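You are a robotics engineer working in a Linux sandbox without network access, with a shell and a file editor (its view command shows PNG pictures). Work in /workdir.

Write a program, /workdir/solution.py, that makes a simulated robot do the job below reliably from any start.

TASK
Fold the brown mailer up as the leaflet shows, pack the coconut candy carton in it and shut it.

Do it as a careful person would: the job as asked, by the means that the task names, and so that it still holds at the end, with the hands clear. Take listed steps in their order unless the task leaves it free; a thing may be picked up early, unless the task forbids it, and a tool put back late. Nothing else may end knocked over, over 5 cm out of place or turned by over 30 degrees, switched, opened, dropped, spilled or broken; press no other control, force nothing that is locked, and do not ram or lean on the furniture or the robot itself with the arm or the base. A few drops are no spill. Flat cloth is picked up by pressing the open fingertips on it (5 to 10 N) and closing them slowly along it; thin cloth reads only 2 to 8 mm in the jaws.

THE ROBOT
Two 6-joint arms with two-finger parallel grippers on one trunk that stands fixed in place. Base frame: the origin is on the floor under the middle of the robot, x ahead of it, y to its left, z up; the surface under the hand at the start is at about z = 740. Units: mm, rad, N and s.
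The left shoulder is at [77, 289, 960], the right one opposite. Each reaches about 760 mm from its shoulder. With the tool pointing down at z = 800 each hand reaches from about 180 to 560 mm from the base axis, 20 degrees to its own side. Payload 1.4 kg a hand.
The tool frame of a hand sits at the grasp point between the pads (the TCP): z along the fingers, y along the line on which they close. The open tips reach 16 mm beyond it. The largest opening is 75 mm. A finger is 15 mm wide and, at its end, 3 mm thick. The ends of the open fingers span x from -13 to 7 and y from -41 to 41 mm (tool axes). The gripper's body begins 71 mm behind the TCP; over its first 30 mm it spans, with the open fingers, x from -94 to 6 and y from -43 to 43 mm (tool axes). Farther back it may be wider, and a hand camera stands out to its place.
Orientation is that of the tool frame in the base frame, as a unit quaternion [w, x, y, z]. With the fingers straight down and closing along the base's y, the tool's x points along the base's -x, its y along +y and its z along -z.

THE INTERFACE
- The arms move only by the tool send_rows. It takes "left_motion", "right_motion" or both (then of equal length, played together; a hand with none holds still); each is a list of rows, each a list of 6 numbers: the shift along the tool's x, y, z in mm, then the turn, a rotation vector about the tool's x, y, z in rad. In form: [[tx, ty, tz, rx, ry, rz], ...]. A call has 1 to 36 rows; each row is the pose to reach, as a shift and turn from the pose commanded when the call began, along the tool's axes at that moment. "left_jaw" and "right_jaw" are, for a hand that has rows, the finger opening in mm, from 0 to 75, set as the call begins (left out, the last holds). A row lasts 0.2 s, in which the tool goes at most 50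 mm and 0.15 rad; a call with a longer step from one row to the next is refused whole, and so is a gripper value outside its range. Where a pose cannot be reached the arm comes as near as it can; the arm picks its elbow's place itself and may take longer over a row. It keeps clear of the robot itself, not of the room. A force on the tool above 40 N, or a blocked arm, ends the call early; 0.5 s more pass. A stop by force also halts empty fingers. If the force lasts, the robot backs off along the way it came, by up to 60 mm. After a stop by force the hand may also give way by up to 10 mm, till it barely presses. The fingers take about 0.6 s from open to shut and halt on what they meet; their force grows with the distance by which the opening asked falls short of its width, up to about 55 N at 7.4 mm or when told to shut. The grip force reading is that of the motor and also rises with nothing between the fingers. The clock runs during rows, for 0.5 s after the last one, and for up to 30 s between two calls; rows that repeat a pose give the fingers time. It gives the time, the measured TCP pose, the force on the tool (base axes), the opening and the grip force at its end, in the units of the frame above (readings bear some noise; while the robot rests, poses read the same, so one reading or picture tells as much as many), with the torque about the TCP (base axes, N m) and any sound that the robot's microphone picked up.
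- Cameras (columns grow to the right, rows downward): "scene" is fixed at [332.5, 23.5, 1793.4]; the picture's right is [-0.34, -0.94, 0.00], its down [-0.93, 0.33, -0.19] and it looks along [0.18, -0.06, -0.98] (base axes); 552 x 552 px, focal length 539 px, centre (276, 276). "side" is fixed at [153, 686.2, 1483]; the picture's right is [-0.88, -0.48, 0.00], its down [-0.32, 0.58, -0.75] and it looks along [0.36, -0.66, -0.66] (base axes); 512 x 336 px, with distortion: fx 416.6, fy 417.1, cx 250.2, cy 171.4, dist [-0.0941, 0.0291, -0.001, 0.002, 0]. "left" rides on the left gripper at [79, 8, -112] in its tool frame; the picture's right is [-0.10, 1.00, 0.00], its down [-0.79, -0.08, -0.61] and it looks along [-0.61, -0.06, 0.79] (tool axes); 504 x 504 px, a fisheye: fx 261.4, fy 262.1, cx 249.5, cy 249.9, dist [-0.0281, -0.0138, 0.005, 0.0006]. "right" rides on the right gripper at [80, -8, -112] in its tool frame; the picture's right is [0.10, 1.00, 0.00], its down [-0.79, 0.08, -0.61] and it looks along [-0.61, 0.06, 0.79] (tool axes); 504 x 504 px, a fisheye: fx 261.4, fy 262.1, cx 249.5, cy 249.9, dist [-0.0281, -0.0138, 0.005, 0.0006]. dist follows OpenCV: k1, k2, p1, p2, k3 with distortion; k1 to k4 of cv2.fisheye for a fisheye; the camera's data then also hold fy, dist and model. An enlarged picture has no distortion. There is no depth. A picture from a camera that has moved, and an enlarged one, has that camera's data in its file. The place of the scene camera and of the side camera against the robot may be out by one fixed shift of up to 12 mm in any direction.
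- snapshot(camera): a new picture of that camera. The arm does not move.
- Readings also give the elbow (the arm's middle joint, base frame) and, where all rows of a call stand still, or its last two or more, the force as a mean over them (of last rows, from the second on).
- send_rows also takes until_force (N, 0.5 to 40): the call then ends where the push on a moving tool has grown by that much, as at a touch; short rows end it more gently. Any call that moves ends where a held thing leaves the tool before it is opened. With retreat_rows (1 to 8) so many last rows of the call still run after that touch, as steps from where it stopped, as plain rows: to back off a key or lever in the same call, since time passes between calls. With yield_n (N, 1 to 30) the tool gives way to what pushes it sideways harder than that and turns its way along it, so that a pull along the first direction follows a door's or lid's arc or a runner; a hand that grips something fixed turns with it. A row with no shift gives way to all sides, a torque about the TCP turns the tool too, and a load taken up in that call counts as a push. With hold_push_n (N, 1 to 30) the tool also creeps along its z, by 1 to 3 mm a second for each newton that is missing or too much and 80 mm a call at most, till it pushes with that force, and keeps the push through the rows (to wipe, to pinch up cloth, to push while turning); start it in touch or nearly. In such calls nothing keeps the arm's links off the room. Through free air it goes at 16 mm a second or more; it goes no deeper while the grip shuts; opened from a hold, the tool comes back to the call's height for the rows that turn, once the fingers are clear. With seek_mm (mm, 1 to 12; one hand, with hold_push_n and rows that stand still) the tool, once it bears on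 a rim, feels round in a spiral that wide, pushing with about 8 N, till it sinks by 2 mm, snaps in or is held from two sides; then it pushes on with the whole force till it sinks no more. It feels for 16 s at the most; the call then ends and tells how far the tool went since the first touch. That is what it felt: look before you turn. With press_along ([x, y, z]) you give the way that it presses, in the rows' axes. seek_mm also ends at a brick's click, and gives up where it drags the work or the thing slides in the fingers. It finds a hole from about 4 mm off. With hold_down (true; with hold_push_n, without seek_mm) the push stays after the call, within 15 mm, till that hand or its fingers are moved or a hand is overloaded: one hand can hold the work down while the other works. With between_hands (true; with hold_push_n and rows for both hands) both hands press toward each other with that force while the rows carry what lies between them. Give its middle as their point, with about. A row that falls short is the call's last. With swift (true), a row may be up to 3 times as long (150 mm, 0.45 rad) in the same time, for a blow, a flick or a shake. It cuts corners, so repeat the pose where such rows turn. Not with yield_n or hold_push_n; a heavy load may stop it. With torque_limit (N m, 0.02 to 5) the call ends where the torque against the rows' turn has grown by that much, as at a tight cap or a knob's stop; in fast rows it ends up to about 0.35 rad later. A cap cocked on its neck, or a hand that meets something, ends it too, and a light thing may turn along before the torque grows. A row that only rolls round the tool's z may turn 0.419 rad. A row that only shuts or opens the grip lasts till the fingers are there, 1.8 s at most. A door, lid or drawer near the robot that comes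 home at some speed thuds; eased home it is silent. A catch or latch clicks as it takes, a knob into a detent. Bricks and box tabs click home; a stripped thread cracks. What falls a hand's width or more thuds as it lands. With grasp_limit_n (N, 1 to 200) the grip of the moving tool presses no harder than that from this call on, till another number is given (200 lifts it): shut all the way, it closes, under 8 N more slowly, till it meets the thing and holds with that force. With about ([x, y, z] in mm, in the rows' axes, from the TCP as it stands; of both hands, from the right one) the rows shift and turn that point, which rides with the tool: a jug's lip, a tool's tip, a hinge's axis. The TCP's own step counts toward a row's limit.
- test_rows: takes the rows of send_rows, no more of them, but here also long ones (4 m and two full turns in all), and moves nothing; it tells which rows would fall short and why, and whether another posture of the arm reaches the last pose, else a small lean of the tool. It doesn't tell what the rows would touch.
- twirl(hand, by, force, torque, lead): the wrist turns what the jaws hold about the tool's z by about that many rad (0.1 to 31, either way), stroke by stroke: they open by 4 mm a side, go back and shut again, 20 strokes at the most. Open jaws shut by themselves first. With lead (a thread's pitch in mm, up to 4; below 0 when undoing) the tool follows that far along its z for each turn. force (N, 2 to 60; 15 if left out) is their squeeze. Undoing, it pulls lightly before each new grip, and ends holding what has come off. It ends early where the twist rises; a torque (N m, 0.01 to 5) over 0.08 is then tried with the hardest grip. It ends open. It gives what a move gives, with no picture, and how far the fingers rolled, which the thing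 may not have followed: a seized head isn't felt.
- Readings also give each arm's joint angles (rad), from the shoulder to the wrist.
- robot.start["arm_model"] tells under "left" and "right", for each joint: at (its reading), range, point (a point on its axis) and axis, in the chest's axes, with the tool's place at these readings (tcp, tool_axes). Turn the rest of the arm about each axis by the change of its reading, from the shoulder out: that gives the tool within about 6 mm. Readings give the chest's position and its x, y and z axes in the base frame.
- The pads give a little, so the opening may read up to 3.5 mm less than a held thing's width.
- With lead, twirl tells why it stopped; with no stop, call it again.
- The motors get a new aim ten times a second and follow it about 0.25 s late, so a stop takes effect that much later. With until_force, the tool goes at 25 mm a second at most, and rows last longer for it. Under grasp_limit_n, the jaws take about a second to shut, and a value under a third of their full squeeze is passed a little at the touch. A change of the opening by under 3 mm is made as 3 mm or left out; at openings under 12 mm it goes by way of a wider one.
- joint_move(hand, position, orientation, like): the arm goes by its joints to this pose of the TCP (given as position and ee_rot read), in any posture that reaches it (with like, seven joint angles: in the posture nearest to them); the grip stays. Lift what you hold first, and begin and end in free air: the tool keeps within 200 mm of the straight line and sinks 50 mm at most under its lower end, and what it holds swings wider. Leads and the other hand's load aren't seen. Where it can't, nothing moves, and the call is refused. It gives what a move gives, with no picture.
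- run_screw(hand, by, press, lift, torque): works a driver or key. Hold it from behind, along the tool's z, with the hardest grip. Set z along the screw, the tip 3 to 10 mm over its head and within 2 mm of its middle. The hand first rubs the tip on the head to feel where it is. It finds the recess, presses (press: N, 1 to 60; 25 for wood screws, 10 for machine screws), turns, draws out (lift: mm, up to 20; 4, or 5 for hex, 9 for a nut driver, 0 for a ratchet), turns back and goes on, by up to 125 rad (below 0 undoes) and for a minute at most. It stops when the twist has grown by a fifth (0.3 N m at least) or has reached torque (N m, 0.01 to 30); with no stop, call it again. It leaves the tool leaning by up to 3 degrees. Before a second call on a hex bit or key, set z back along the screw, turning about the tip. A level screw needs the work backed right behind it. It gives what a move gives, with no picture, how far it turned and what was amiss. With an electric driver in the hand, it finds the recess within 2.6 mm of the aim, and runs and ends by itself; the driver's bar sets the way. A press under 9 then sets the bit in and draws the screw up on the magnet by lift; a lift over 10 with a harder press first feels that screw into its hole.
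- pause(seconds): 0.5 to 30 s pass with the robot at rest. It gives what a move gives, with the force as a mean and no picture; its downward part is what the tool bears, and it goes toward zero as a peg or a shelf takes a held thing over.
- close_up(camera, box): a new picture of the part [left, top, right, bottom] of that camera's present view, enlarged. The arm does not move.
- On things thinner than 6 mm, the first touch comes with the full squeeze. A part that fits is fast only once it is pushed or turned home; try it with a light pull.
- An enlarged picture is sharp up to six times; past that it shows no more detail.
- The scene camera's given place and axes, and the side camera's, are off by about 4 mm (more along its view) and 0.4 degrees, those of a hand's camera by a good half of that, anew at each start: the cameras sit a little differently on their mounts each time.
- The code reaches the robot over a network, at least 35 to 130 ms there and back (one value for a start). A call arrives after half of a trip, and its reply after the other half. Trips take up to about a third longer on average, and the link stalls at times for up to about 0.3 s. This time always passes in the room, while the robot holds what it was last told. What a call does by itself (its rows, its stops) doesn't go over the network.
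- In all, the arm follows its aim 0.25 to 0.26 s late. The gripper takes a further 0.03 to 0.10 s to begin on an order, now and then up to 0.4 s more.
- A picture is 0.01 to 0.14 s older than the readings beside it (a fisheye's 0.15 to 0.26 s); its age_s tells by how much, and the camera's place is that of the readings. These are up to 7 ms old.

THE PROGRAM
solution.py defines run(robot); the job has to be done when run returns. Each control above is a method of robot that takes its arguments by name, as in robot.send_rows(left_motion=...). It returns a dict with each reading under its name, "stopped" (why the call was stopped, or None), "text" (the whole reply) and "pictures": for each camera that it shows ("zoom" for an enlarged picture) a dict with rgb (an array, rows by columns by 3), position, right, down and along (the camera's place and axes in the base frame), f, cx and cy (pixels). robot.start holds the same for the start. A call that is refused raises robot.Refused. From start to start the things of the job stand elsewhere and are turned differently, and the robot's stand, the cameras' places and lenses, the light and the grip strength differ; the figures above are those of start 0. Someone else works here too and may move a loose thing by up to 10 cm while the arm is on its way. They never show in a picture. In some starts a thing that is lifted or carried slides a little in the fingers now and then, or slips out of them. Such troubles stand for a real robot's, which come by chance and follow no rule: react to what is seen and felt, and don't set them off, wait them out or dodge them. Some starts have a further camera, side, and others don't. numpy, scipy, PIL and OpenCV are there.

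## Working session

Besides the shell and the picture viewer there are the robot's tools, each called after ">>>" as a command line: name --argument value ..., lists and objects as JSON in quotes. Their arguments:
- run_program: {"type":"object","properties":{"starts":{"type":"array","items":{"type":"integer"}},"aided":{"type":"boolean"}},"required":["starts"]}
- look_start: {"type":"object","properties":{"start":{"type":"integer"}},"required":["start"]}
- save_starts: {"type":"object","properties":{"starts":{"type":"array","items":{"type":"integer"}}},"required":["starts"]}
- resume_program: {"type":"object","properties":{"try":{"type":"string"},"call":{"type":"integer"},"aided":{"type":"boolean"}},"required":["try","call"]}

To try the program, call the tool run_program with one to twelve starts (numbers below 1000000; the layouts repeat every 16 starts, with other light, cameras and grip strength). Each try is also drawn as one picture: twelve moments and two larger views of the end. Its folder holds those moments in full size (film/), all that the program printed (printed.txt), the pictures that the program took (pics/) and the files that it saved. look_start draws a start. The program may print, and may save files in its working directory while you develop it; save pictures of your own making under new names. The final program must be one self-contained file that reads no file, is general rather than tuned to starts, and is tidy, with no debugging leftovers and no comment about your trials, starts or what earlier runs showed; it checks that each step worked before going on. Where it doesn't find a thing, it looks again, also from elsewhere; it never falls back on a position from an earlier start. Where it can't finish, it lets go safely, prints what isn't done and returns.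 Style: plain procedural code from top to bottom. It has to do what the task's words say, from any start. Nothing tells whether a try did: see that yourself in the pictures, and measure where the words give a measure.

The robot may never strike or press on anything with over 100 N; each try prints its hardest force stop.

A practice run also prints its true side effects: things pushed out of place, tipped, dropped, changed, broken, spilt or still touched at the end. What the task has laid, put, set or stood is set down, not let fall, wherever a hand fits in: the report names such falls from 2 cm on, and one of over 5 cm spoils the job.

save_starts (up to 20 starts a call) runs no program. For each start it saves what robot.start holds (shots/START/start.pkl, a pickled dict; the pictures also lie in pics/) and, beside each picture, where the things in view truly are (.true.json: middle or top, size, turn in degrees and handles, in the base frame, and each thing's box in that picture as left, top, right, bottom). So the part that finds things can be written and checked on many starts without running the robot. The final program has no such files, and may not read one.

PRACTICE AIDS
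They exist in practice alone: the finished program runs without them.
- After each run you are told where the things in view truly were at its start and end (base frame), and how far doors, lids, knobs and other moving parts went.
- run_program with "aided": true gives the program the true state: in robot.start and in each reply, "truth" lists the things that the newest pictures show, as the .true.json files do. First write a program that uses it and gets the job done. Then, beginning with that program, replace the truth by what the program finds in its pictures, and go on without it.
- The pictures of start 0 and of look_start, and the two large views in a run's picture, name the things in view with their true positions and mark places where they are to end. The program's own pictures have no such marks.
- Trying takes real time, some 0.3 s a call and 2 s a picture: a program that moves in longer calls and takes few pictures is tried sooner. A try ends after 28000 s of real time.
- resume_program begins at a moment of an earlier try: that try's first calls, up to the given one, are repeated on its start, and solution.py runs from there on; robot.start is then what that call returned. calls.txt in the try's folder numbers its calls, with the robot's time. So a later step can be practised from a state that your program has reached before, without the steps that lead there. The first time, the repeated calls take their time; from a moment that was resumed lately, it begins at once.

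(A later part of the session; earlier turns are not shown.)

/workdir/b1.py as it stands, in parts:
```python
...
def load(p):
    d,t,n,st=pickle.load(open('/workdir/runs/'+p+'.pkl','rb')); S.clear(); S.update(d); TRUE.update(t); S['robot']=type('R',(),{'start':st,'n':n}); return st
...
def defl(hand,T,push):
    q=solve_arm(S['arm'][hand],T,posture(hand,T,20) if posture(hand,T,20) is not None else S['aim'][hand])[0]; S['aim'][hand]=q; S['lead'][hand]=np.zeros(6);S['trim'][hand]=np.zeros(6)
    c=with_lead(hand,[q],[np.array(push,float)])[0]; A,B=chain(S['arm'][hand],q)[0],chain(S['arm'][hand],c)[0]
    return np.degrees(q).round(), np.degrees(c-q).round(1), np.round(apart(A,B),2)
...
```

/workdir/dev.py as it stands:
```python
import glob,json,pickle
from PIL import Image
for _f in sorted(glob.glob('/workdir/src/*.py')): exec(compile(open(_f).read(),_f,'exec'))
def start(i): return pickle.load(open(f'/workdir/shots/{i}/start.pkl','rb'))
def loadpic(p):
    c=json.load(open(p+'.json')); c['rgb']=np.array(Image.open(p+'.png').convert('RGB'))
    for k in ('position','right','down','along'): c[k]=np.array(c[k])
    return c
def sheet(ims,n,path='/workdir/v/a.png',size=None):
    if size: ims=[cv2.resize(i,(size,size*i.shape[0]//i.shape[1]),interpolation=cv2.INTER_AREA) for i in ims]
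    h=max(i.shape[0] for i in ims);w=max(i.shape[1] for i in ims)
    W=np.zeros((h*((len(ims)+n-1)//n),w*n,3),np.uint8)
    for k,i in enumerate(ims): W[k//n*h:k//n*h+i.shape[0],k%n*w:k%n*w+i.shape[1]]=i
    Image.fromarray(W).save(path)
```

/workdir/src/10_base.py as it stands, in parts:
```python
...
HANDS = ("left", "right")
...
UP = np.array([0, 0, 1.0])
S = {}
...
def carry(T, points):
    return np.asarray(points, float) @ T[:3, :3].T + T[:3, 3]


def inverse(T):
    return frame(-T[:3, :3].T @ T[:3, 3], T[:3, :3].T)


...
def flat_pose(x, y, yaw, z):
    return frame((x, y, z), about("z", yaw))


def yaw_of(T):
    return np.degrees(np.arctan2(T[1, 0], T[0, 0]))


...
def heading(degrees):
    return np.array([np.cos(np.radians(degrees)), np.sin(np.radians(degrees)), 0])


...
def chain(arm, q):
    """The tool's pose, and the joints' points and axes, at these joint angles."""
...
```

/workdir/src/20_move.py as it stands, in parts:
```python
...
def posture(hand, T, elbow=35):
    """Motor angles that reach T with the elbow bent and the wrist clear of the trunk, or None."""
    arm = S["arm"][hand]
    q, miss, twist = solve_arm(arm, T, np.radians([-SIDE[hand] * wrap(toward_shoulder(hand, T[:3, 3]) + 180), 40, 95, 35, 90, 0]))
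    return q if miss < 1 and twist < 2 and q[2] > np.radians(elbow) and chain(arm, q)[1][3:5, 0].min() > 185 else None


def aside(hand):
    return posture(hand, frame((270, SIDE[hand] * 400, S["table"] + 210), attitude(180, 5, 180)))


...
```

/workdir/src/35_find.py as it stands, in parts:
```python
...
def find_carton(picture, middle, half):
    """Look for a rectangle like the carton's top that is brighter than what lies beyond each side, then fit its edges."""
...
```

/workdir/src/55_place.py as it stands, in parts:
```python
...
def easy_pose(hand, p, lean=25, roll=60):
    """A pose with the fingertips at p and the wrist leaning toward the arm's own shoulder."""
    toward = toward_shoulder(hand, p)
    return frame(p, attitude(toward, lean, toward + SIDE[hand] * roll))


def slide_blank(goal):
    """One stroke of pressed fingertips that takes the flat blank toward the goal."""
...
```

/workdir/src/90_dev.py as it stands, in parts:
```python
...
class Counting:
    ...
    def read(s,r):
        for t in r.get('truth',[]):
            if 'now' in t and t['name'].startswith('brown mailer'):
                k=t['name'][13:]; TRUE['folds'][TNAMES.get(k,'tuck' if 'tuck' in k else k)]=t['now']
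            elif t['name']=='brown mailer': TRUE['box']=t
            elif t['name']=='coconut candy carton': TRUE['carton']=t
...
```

```bash
cd /workdir && cat > b2.py <<'EOF'
from b1 import *
import b1,dev
for run,look in (('051_start12',74),('051_start13',85),('051_start4',118)):
    load(run+'/s2'); d=pickle.load(open(f'runs/{run}/look{look:03d}.pkl','rb')); S['box']=d['true_box']
    if '13' in run: S['aim']['left']=aside('left')
    calls=[]
    def fake(commands,jaws=None,**o): calls.append(commands)
    dev.send=fake
    goal=flat_pose(np.clip(S["edge"] + 85, 410, 450), 0, 0, S["table"])
    slide_blank(goal); print(run,S['edge'],S['box'][:3,3],[ {h:len(c) for h,c in cc.items()} for cc in calls])
    for cc in calls:
        if 'left' in cc and len(cc['left'])>5:
            for i,q in enumerate(cc['left'][:13]):
                T,pts,ax=chain(S['arm']['left'],q); print(i+1,np.degrees(q).round(),'elbow',pts[2].round(),'J4',pts[3].round(),'J5',pts[4].round(),'tcp',T[:3,3].round(),'cam',carry(T,(79,8,-112)).round(),'body',carry(T,(-94,0,-95)).round())
            break
    print(open(f'runs/{run}/calls.txt').read().split('\n')[-4:])
EOF
python b2.py
```

```text
051_start12 196.0 [284.9  40.2 740.9] [{'left': 10, 'right': 9}, {'left': 19, 'right': 19}]
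1 [-18.  -2. 114.  62.  86. -13.] elbow [  71.  304. 1224.] J4 [ 309.  380. 1184.] J5 [ 352.  394. 1114.] tcp [289. 371. 941.] cam [ 198.  377. 1044.] body [ 372.  383. 1045.]
2 [-13.   1. 117.  56.  85.  -3.] elbow [  82.  305. 1224.] J4 [ 321.  362. 1166.] J5 [ 367.  373. 1097.] tcp [309. 346. 922.] cam [ 215.  347. 1022.] body [ 388.  368. 1028.]
3 [ -9.   3. 118.  49.  84.   6.] elbow [  95.  306. 1224.] J4 [ 332.  344. 1146.] J5 [ 381.  352. 1079.] tcp [329. 321. 904.] cam [ 233.  318. 1001.] body [ 403.  353. 1010.]
4 [ -5.   6. 120.  43.  83.  14.] elbow [ 109.  305. 1222.] J4 [ 342.  326. 1126.] J5 [ 395.  331. 1061.] tcp [349. 296. 885.] cam [250. 288. 980.] body [417. 337. 992.]
5 [ -1.  10. 121.  36.  83.  23.] elbow [ 126.  302. 1220.] J4 [ 351.  307. 1106.] J5 [ 407.  309. 1043.] tcp [369. 271. 866.] cam [269. 258. 959.] body [430. 320. 974.]
6 [  2.  14. 121.  29.  85.  32.] elbow [ 145.  297. 1216.] J4 [ 360.  289. 1084.] J5 [ 419.  286. 1025.] tcp [389. 250. 846.] cam [288. 229. 936.] body [443. 305. 955.]
7 [  6.  19. 119.  22.  86.  40.] elbow [ 165.  290. 1210.] J4 [ 373.  269. 1069.] J5 [ 436.  263. 1014.] tcp [421. 223. 835.] cam [316. 198. 919.] body [464. 287. 945.]
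8 [  9.  24. 118.  15.  87.  48.] elbow [ 186.  280. 1201.] J4 [ 382.  249. 1046.] J5 [447. 239. 994.] tcp [441. 198. 816.] cam [336. 167. 898.] body [475. 268. 924.]
9 [ 12.  29. 116.   9.  88.  56.] elbow [ 206.  269. 1190.] J4 [ 391.  229. 1023.] J5 [457. 215. 973.] tcp [461. 172. 797.] cam [356. 136. 877.] body [486. 248. 903.]
10 [ 12.  35. 119.   2.  88.  56.] elbow [ 227.  264. 1177.] J4 [385. 230. 984.] J5 [450. 216. 932.] tcp [449. 174. 755.] cam [346. 138. 838.] body [477. 250. 861.]
['73 109.0 s close_up', '74 109.0 s snapshot', '75 111.5 s send_rows', '']
051_start13 252.0 [370.   76.6 740.5] [{'left': 9, 'right': 10}, {'left': 19, 'right': 19}]
1 [-19.   0. 113.  61.  86. -11.] elbow [  79.  307. 1224.] J4 [ 314.  389. 1185.] J5 [ 360.  404. 1116.] tcp [302. 380. 941.] cam [ 208.  380. 1041.] body [ 381.  396. 1047.]
2 [-16.   3. 115.  54.  84.  -1.] elbow [  91.  309. 1224.] J4 [ 326.  377. 1164.] J5 [ 375.  391. 1096.] tcp [324. 360. 920.] cam [ 227.  354. 1017.] body [ 397.  389. 1028.]
3 [-13.   6. 117.  46.  83.   8.] elbow [ 104.  310. 1223.] J4 [ 337.  364. 1141.] J5 [ 389.  377. 1076.] tcp [347. 340. 899.] cam [247. 327. 993.] body [ 412.  381. 1008.]
4 [-10.   9. 119.  38.  83.  18.] elbow [ 119.  311. 1221.] J4 [ 346.  351. 1118.] J5 [ 401.  361. 1056.] tcp [369. 320. 878.] cam [268. 300. 969.] body [425. 371. 987.]
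5 [ -7.  12. 121.  30.  83.  27.] elbow [ 136.  310. 1218.] J4 [ 354.  337. 1094.] J5 [ 413.  344. 1035.] tcp [391. 300. 857.] cam [290. 272. 945.] body [438. 361. 966.]
6 [ -4.  17. 122.  22.  85.  37.] elbow [ 155.  307. 1213.] J4 [ 362.  322. 1070.] J5 [ 425.  327. 1013.] tcp [413. 284. 835.] cam [313. 246. 920.] body [448. 352. 944.]
7 [ -1.  21. 122.  14.  86.  47.] elbow [ 177.  302. 1206.] J4 [ 370.  306. 1044.] J5 [435. 307. 991.] tcp [435. 263. 814.] cam [336. 218. 897.] body [459. 339. 921.]
8 [  2.  27. 120.   6.  88.  56.] elbow [ 199.  295. 1196.] J4 [ 383.  289. 1024.] J5 [452. 287. 976.] tcp [470. 242. 800.] cam [370. 189. 879.] body [477. 324. 906.]
9 [  2.  33. 123.  -1.  88.  56.] elbow [ 222.  294. 1183.] J4 [377. 289. 984.] J5 [445. 287. 934.] tcp [457. 243. 758.] cam [360. 190. 839.] body [467. 324. 864.]
['84 122.9 s close_up', '85 123.0 s snapshot', '86 125.0 s send_rows', '']
051_start4 240.0 [481.3  30.6 740.7] [{'left': 10, 'right': 11}, {'left': 19, 'right': 19}]
1 [-20.  -1. 114.  62.  86. -13.] elbow [  75.  305. 1224.] J4 [ 308.  393. 1184.] J5 [ 352.  409. 1115.] tcp [291. 384. 941.] cam [ 199.  385. 1043.] body [ 373.  399. 1046.]
2 [-19.   2. 115.  55.  85.  -4.] elbow [  87.  309. 1224.] J4 [ 320.  387. 1166.] J5 [ 366.  403. 1097.] tcp [313. 371. 922.] cam [ 218.  365. 1021.] body [ 388.  399. 1029.]
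3 [-17.   5. 117.  49.  84.   5.] elbow [ 100.  312. 1223.] J4 [ 330.  381. 1146.] J5 [ 380.  396. 1080.] tcp [334. 359. 903.] cam [238. 343. 999.] body [ 402.  399. 1012.]
4 [-15.   8. 118.  42.  83.  14.] elbow [ 114.  314. 1222.] J4 [ 340.  373. 1126.] J5 [ 392.  387. 1062.] tcp [356. 347. 885.] cam [258. 322. 978.] body [414. 397. 994.]
5 [-13.  11. 120.  35.  84.  24.] elbow [ 128.  315. 1219.] J4 [ 348.  365. 1106.] J5 [ 404.  378. 1044.] tcp [377. 335. 866.] cam [280. 301. 957.] body [425. 395. 975.]
6 [-11.  14. 121.  28.  85.  33.] elbow [ 144.  316. 1216.] J4 [ 356.  356. 1085.] J5 [ 415.  367. 1026.] tcp [399. 326. 847.] cam [304. 281. 935.] body [435. 393. 957.]
7 [ -9.  18. 121.  20.  86.  42.] elbow [ 162.  315. 1211.] J4 [ 364.  346. 1063.] J5 [ 426.  355. 1007.] tcp [420. 314. 828.] cam [328. 259. 914.] body [444. 387. 938.]
8 [ -6.  22. 121.  14.  88.  51.] elbow [ 180.  313. 1204.] J4 [ 372.  334. 1041.] J5 [436. 342. 988.] tcp [442. 301. 810.] cam [353. 239. 894.] body [452. 380. 917.]
9 [ -4.  27. 119.   7.  90.  61.] elbow [ 200.  310. 1195.] J4 [ 386.  322. 1024.] J5 [454. 327. 976.] tcp [475. 290. 800.] cam [389. 219. 880.] body [469. 372. 905.]
10 [ -4.  33. 122.   0.  90.  61.] elbow [ 223.  311. 1182.] J4 [380. 322. 985.] J5 [446. 327. 934.] tcp [463. 289. 758.] cam [379. 218. 841.] body [459. 371. 863.]
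['118 167.1 s snapshot', '119 170.1 s send_rows', '120 172.9 s send_rows', '']
```

```bash
cd /workdir && python - <<'EOF'
import re
s=open('b2.py').read()
s=s[:s.index("    for cc in calls:")]+'''    cc=calls[-1] if '4' in run[-2:] else calls[-2]
    for i in range(5,min(12,max(len(c) for c in cc.values()))):
        for h in HANDS:
            q=cc[h][min(i,len(cc[h])-1)];T,pts,ax=chain(S['arm'][h],q); print(i+1,h[0],np.degrees(q).round(),'elbow',pts[2].round(),'J4',pts[3].round(),'J5',pts[4].round(),'tcp',T[:3,3].round(),'cam',carry(T,(79,8,-112)).round(),'body',carry(T,(-94,0,-95)).round())
'''
exec(s)
EOF
cat chk.py | head -40
```

```text
051_start12 196.0 [284.9  40.2 740.9] [{'left': 10, 'right': 9}, {'left': 19, 'right': 19}]
6 l [  2.  14. 121.  29.  85.  32.] elbow [ 145.  297. 1216.] J4 [ 360.  289. 1084.] J5 [ 419.  286. 1025.] tcp [389. 250. 846.] cam [288. 229. 936.] body [443. 305. 955.]
6 r [ 11.  -6. 146.  22.  84.  34.] elbow [  52. -302. 1223.] J4 [ 251. -262. 1073.] J5 [ 310. -251. 1015.] tcp [ 280. -214.  837.] cam [ 180. -194.  929.] body [ 338. -266.  945.]
7 l [  6.  19. 119.  22.  86.  40.] elbow [ 165.  290. 1210.] J4 [ 373.  269. 1069.] J5 [ 436.  263. 1014.] tcp [421. 223. 835.] cam [316. 198. 919.] body [464. 287. 945.]
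7 r [ 18.  -2. 150.  11.  85.  44.] elbow [  69. -297. 1224.] J4 [ 241. -241. 1049.] J5 [ 302. -221.  994.] tcp [ 281. -181.  816.] cam [ 180. -161.  906.] body [ 333. -241.  924.]
8 l [  9.  24. 118.  15.  87.  48.] elbow [ 186.  280. 1201.] J4 [ 382.  249. 1046.] J5 [447. 239. 994.] tcp [441. 198. 816.] cam [336. 167. 898.] body [475. 268. 924.]
8 r [ 25.   4. 153.  -1.  87.  54.] elbow [  93. -285. 1224.] J4 [ 232. -220. 1023.] J5 [ 292. -192.  972.] tcp [ 282. -149.  795.] cam [ 179. -127.  883.] body [ 327. -216.  901.]
9 l [ 12.  29. 116.   9.  88.  56.] elbow [ 206.  269. 1190.] J4 [ 391.  229. 1023.] J5 [457. 215. 973.] tcp [461. 172. 797.] cam [356. 136. 877.] body [486. 248. 903.]
9 r [ 25.  14. 155. -13.  87.  54.] elbow [ 134. -265. 1217.] J4 [ 232. -220.  988.] J5 [ 292. -191.  938.] tcp [ 282. -148.  761.] cam [ 179. -127.  849.] body [ 327. -216.  867.]
10 l [ 12.  35. 119.   2.  88.  56.] elbow [ 227.  264. 1177.] J4 [385. 230. 984.] J5 [450. 216. 932.] tcp [449. 174. 755.] cam [346. 138. 838.] body [477. 250. 861.]
10 r [ 25.  14. 155. -13.  87.  54.] elbow [ 134. -265. 1217.] J4 [ 232. -220.  988.] J5 [ 292. -191.  938.] tcp [ 282. -148.  761.] cam [ 179. -127.  849.] body [ 327. -216.  867.]
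051_start13 252.0 [370.   76.6 740.5] [{'left': 9, 'right': 10}, {'left': 19, 'right': 19}]
6 l [ -4.  17. 122.  22.  85.  37.] elbow [ 155.  307. 1213.] J4 [ 362.  322. 1070.] J5 [ 425.  327. 1013.] tcp [413. 284. 835.] cam [313. 246. 920.] body [448. 352. 944.]
6 r [ 15.  -5. 140.  28.  82.  27.] elbow [  58. -301. 1223.] J4 [ 265. -247. 1090.] J5 [ 322. -232. 1030.] tcp [ 281. -197.  853.] cam [ 181. -197.  947.] body [ 350. -237.  961.]
7 l [ -1.  21. 122.  14.  86.  47.] elbow [ 177.  302. 1206.] J4 [ 370.  306. 1044.] J5 [435. 307. 991.] tcp [435. 263. 814.] cam [336. 218. 897.] body [459. 339. 921.]
7 r [ 21.  -1. 143.  19.  82.  36.] elbow [  74. -295. 1224.] J4 [ 259. -223. 1068.] J5 [ 316. -200. 1012.] tcp [ 282. -162.  834.] cam [ 180. -162.  926.] body [ 347. -209.  942.]
8 l [  2.  27. 120.   6.  88.  56.] elbow [ 199.  295. 1196.] J4 [ 383.  289. 1024.] J5 [452. 287. 976.] tcp [470. 242. 800.] cam [370. 189. 879.] body [477. 324. 906.]
8 r [ 28.   4. 144.   9.  84.  44.] elbow [  94. -282. 1224.] J4 [ 252. -198. 1046.] J5 [ 310. -168.  993.] tcp [ 283. -127.  816.] cam [ 179. -128.  905.] body [ 344. -180.  922.]
9 l [  2.  33. 123.  -1.  88.  56.] elbow [ 222.  294. 1183.] J4 [377. 289. 984.] J5 [445. 287. 934.] tcp [457. 243. 758.] cam [360. 190. 839.] body [467. 324. 864.]
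9 r [ 34.  10. 145.  -0.  86.  52.] elbow [ 116. -262. 1220.] J4 [ 247. -174. 1023.] J5 [ 303. -137.  973.] tcp [284. -92. 797.] cam [178. -93. 884.] body [ 342. -151.  902.]
10 l [  2.  33. 123.  -1.  88.  56.] elbow [ 222.  294. 1183.] J4 [377. 289. 984.] J5 [445. 287. 934.] tcp [457. 243. 758.] cam [360. 190. 839.] body [467. 324. 864.]
10 r [ 34.  19. 146. -11.  86.  52.] elbow [ 147. -241. 1210.] J4 [ 247. -174.  989.] J5 [ 303. -136.  939.] tcp [285. -92. 763.] cam [179. -93. 850.] body [ 342. -151.  868.]
051_start4 240.0 [481.3  30.6 740.7] [{'left': 10, 'right': 11}, {'left': 19, 'right': 19}]
6 l [ -2.  33. 124.   3.  88.  60.] elbow [ 223.  306. 1182.] J4 [375. 312. 980.] J5 [437. 314. 924.] tcp [438. 270. 748.] cam [358. 207. 840.] body [447. 356. 851.]
6 r [ 29.  30. 131.   2.  87.  51.] elbow [ 192. -226. 1189.] J4 [ 312. -159.  977.] J5 [ 364. -130.  918.] tcp [ 330. -101.  741.] cam [234. -85. 838.] body [ 393. -154.  846.]
7 l [ -2.  33. 124.   3.  88.  60.] elbow [ 223.  305. 1182.] J4 [374. 309. 980.] J5 [437. 311. 924.] tcp [437. 267. 749.] cam [356. 204. 840.] body [447. 352. 851.]
7 r [ 30.  29. 133.   1.  87.  51.] elbow [ 187. -227. 1192.] J4 [ 303. -161.  978.] J5 [ 355. -131.  919.] tcp [ 320. -101.  742.] cam [224. -87. 840.] body [ 385. -154.  846.]
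8 l [ -1.  33. 124.   3.  88.  60.] elbow [ 222.  304. 1182.] J4 [373. 307. 980.] J5 [436. 308. 925.] tcp [436. 263. 749.] cam [354. 202. 840.] body [447. 349. 851.]
8 r [ 30.  28. 135.   0.  87.  51.] elbow [ 182. -228. 1194.] J4 [ 295. -162.  978.] J5 [ 346. -132.  919.] tcp [ 311. -102.  743.] cam [215. -89. 840.] body [ 376. -154.  847.]
9 l [ -1.  32. 125.   3.  87.  60.] elbow [ 222.  302. 1183.] J4 [373. 304. 980.] J5 [435. 305. 925.] tcp [435. 260. 749.] cam [353. 199. 841.] body [446. 346. 851.]
9 r [ 31.  26. 137.  -1.  86.  50.] elbow [ 178. -229. 1196.] J4 [ 287. -163.  978.] J5 [ 338. -133.  920.] tcp [ 302. -103.  743.] cam [206. -92. 840.] body [ 368. -154.  847.]
10 l [ -0.  32. 125.   3.  87.  60.] elbow [ 221.  301. 1183.] J4 [372. 302. 981.] J5 [435. 302. 925.] tcp [434. 256. 749.] cam [351. 197. 841.] body [446. 342. 851.]
10 r [ 32.  25. 139.  -2.  86.  50.] elbow [ 173. -230. 1198.] J4 [ 278. -165.  979.] J5 [ 329. -133.  920.] tcp [ 293. -103.  743.] cam [196. -94. 841.] body [ 360. -154.  847.]
11 l [  0.  32. 125.   2.  87.  60.] elbow [ 221.  299. 1183.] J4 [371. 299. 981.] J5 [434. 299. 925.] tcp [433. 253. 750.] cam [349. 194. 841.] body [446. 338. 851.]
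11 r [ 33.  24. 141.  -3.  86.  50.] elbow [ 169. -231. 1200.] J4 [ 270. -166.  979.] J5 [ 321. -134.  920.] tcp [ 284. -104.  744.] cam [187. -97. 841.] body [ 352. -154.  848.]
12 l [  1.  32. 125.   2.  87.  60.] elbow [ 221.  298. 1183.] J4 [371. 296. 981.] J5 [434. 295. 925.] tcp [433. 249. 750.] cam [348. 191. 842.] body [446. 335. 851.]
12 r [ 33.  23. 143.  -4.  86.  50.] elbow [ 164. -232. 1202.] J4 [ 262. -167.  979.] J5 [ 313. -134.  921.] tcp [ 275. -104.  744.] cam [178. -99. 842.] body [ 344. -153.  848.]
from geo import *
import geo,itertools
def init(x=440,y=0,yaw=-90):
    setup(11,x,y,yaw); S['arm']=pickle.load(open('/workdir/runs/030_start11/front.pkl','rb'))[0]['arm']
def judge(h,T,folds,gap=0,q=None,other=None,tipfree=14,skip=()):
    q,miss,tw=ik(h,T,q); P=arm_points(h,q,gap); L=hand_points(h,gap)['finger']; P['finger']=P['finger'][L[:,2]<-tipfree]
    r=to_panels({k:v for k,v in P.items() if k!='finger'},S['box'],folds,skip); f=to_panels({'f':P['finger']},S['box'],folds,skip)
    d=np.degrees(q); rg=np.degrees(S['arm'][h]['range']); m=np.minimum(d-rg[:,0],rg[:,1]-d); m[2]=d[2]-17
    tb=min((round(float(Q[:,2].min()-740)),k) for k,Q in P.items() if k!='finger')
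    return dict(q=q,P=P,miss=round(miss+tw,1),body=r[0] if r else (40,),fin=(f[0][0],f[0][2]) if f else (40,),table=tb,joint=(round(m.min()),'J%d'%(m.argmin()+1)),other=between(P,other)[0] if other else (99,))
def show(tag,j): print(tag,'miss',j['miss'],j['body'],'fin',j['fin'],'tab',j['table'],j['joint'],j['other'] if j['other'][0]<99 else '',np.degrees(j['q']).round())
```

```bash
cd /workdir && grep -h "^moved" runs/05*/log.txt | sort | uniq -c; cat > w1.py <<'EOF'
import numpy as np
from scipy.optimize import minimize
def W(a,M,e=14):
    a=max(a,0); return M*np.radians(a*a/(2*e) if a<e else a-e/2)
def sim(path,h,Mw,Ml,k,mu,err,lid0=-9):
    # path: (lid, x, y, fx, fy)
    P=np.array(path,float); P=np.concatenate([np.linspace(a,b,4)[1:] for a,b in zip(P,P[1:])])
    th,ph,r=0.,lid0,path[0][1]; out=[]
    T,PH,R=np.meshgrid(np.arange(-6,22,1.5),np.arange(-6,10,1.),np.arange(-9,9.1,1.),indexing='ij')
    Wv=lambda a,M:M*np.radians(np.where(a<14,np.maximum(a,0)**2/28,a-7))
    for lid,x,y,fx,fy in P:
        c=np.array([x+fx/k,y-h*np.radians(lid)+fy/k])+err
        for it in range(2):
            t,p,rr=th+T,ph+PH,np.maximum(r+R,3); u=np.radians(t)
            px=rr*np.cos(u)+2*np.sin(u); py=-h*np.radians(p)-rr*np.sin(u)+2*np.cos(u)
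            f=Mw/max(r,8)*min(1,th/14+.05)
            E=.5*k*((c[0]-px)**2+(c[1]-py)**2)+Wv(np.maximum(t,th if th>14 else -99),Mw)+Wv(p,Ml)+30*np.abs(np.radians(p-ph))+mu*f*np.abs(rr-r)+1e3*(t<0)+40*np.maximum(0,np.radians(-16-p))*8
            i=np.unravel_index(E.argmin(),E.shape); th,ph,r=t[i],p[i],rr[i]
        out.append((th,ph,r))
    return np.array(out)
def arc(us,fs,lids,R,lag):
    return [(a,R*np.cos(u)+2*np.sin(u),3*np.cos(u)-R*np.sin(u),-f*np.sin(max(0,u-np.radians(lag))),-f*np.cos(max(0,u-np.radians(lag)))) for u,f,a in zip(np.radians(us),fs,lids)]
def test(name,path,h):
    rng=np.random.default_rng(0); res=[]
    for _ in range(60):
        o=sim(path,h,rng.uniform(120,200),rng.uniform(200,300),rng.uniform(.15,.3),rng.uniform(.1,.4),rng.normal(0,4,2)); res.append((o[-1,0],o[:,2].max(),o[:,2].min(),o[:,1].max()))
    r=np.array(res); print(name,'theta',np.percentile(r[:,0],[0,10,50,100]).round(),'rmax',np.percentile(r[:,1],[50,90,100]).round(),'rmin',np.percentile(r[:,2],[0,10,50]).round(),'lid',np.percentile(r[:,3],[50,100]).round())
U=[0,15,30,45,60,75,90]
test('old',arc(U,[0,4,5,5,5,4.5,4],[-9,3,5,5,4,1,-4],31,0),53)
for h in (53,42):
  for R,lag,lids in ((33,0,[0,9,10,9,7,4,0]),(33,15,[0,9,10,9,7,4,0]),(31,20,[0,9,10,9,7,4,0]),(34,8,[0,9,10,9,7,4,0])):
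    test(f'{h} {R} {lag}',arc(U,[0,4.5,5,5,5,5,5],lids,R,lag),h)
EOF
python w1.py
```

```text
     13 moved 0.0
      3 moved 0.1
      1 moved 0.4
old theta [ 0.  0.  0. 93.] rmax [30. 35. 39.] rmin [3. 3. 3.] lid [17. 31.]
53 33 0 theta [  0.   0.   8. 105.] rmax [32. 37. 47.] rmin [3. 3. 6.] lid [16. 35.]
53 33 15 theta [  0.   0.  86. 108.] rmax [36. 45. 55.] rmin [ 3.  3. 32.] lid [12. 39.]
53 31 20 theta [  0.   0.  80. 106.] rmax [33. 43. 55.] rmin [ 3.  3. 29.] lid [13. 38.]
53 34 8 theta [  0.   0.  88. 108.] rmax [35. 43. 53.] rmin [ 3.  3. 32.] lid [13. 38.]
42 33 0 theta [  0.   0.  86. 108.] rmax [33. 38. 48.] rmin [ 3.  3. 30.] lid [10. 37.]
42 33 15 theta [  0.  80.  90. 106.] rmax [38. 45. 56.] rmin [ 3. 29. 33.] lid [ 9. 22.]
42 31 20 theta [  0.  44.  87. 106.] rmax [36. 44. 55.] rmin [ 3. 17. 31.] lid [10. 40.]
42 34 8 theta [  0.  46.  90. 108.] rmax [36. 44. 53.] rmin [ 3. 16. 34.] lid [10. 36.]
```

```bash
cd /workdir && df -h . | tail -1; du -sh runs; grep -c restart runs/05[01]*/log.txt; grep -h -B1 restart runs/05[01]*/log.txt | cut -c1-170 | head; cat > c7.py <<'EOF'
from b1 import *
import dev
for run in ('051_start10','051_start1','051_start6'):
    for f in sorted(glob.glob(f'runs/{run}/look*.pkl')):
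        d=pickle.load(open(f,'rb'))
        if d['names'][-1]=='job' and d['carton'] and abs(d['carton']['centre'][1])<60 and d['true_folds']['left inner']>70:
            S['table']=d['table']+3; b=d['true_box']
            for k,p in d['pics'].items():
                T=find_carton(p,b[:2,3],120); print(f,k,None if T is None else ((inverse(b)@T)[:3,3],round(yaw_of(inverse(b)@T))),d['carton']['centre'],d['carton']['yaw'],b[:2,3])
            break
EOF
python c7.py
python - <<'EOF'
from b1 import *
load('051_start14/s1')
for hand,lean in (('right',55),('right',45),('left',45),('left',55),('left',35)):
    p=np.array([710,30,773.])+25*heading(-115)*(1 if hand=='right' else -1); T=easy_pose(hand,p,lean,90)
    if posture(hand,T,20) is not None: print(hand,lean,defl(hand,T,-7*UP),defl(hand,T,-7*UP+4*heading(205))[2])
EOF
```

```text
/dev/vda        252G  3.2G   78G   4% /
1.6G	runs
runs/050_start0/log.txt:0
runs/050_start10/log.txt:0
runs/050_start12/log.txt:0
runs/050_start14/log.txt:0
runs/051_start1/log.txt:0
runs/051_start10/log.txt:0
runs/051_start12/log.txt:0
runs/051_start13/log.txt:0
runs/051_start14/log.txt:0
runs/051_start15/log.txt:0
runs/051_start4/log.txt:0
runs/051_start6/log.txt:0
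runs/051_start10/look589.pkl right None [426.0, -20.0, 759.0] 91.0 [430.8  -4.6]
runs/051_start10/look589.pkl scene (array([10.9, -5.2,  3. ]), -180) [426.0, -20.0, 759.0] 91.0 [430.8  -4.6]
runs/051_start1/look630.pkl right None [443.0, -4.0, 759.0] 90.0 [439.   -2.9]
runs/051_start1/look630.pkl scene (array([3., 0., 3.]), 180) [443.0, -4.0, 759.0] 90.0 [439.   -2.9]
runs/051_start6/look588.pkl right (array([-6.1,  2.9,  3. ]), 178) [437.0, 1.0, 759.0] -91.0 [441.6  -6.5]
runs/051_start6/look588.pkl scene (array([-3.1,  2.9,  3. ]), 179) [437.0, 1.0, 759.0] -91.0 [441.6  -6.5]
right 55 (array([23., 76., 53., -4., 89., 86.]), array([ 0. ,  3.3,  2.1,  8.4,  1.1, -1.5]), array([92.8,  0.2])) [118.6   0.3]
right 45 (array([23., 84., 28., 23., 89., 86.]), array([ 0. ,  3.3,  2.1,  7.2,  1.3, -1.3]), array([85.3,  0.2])) [112.3   0.3]
left 45 (array([15., 80., 35., 21., 88., 84.]), array([ 0. ,  3.3,  2. ,  6.9,  1.5, -1.2]), array([82.3,  0.2])) [105.1   0.3]
left 55 (array([15., 73., 57., -4., 87., 84.]), array([ 0. ,  3.3,  2. ,  8.1,  1.3, -1.4]), array([89.6,  0.2])) [111.9   0.3]
```

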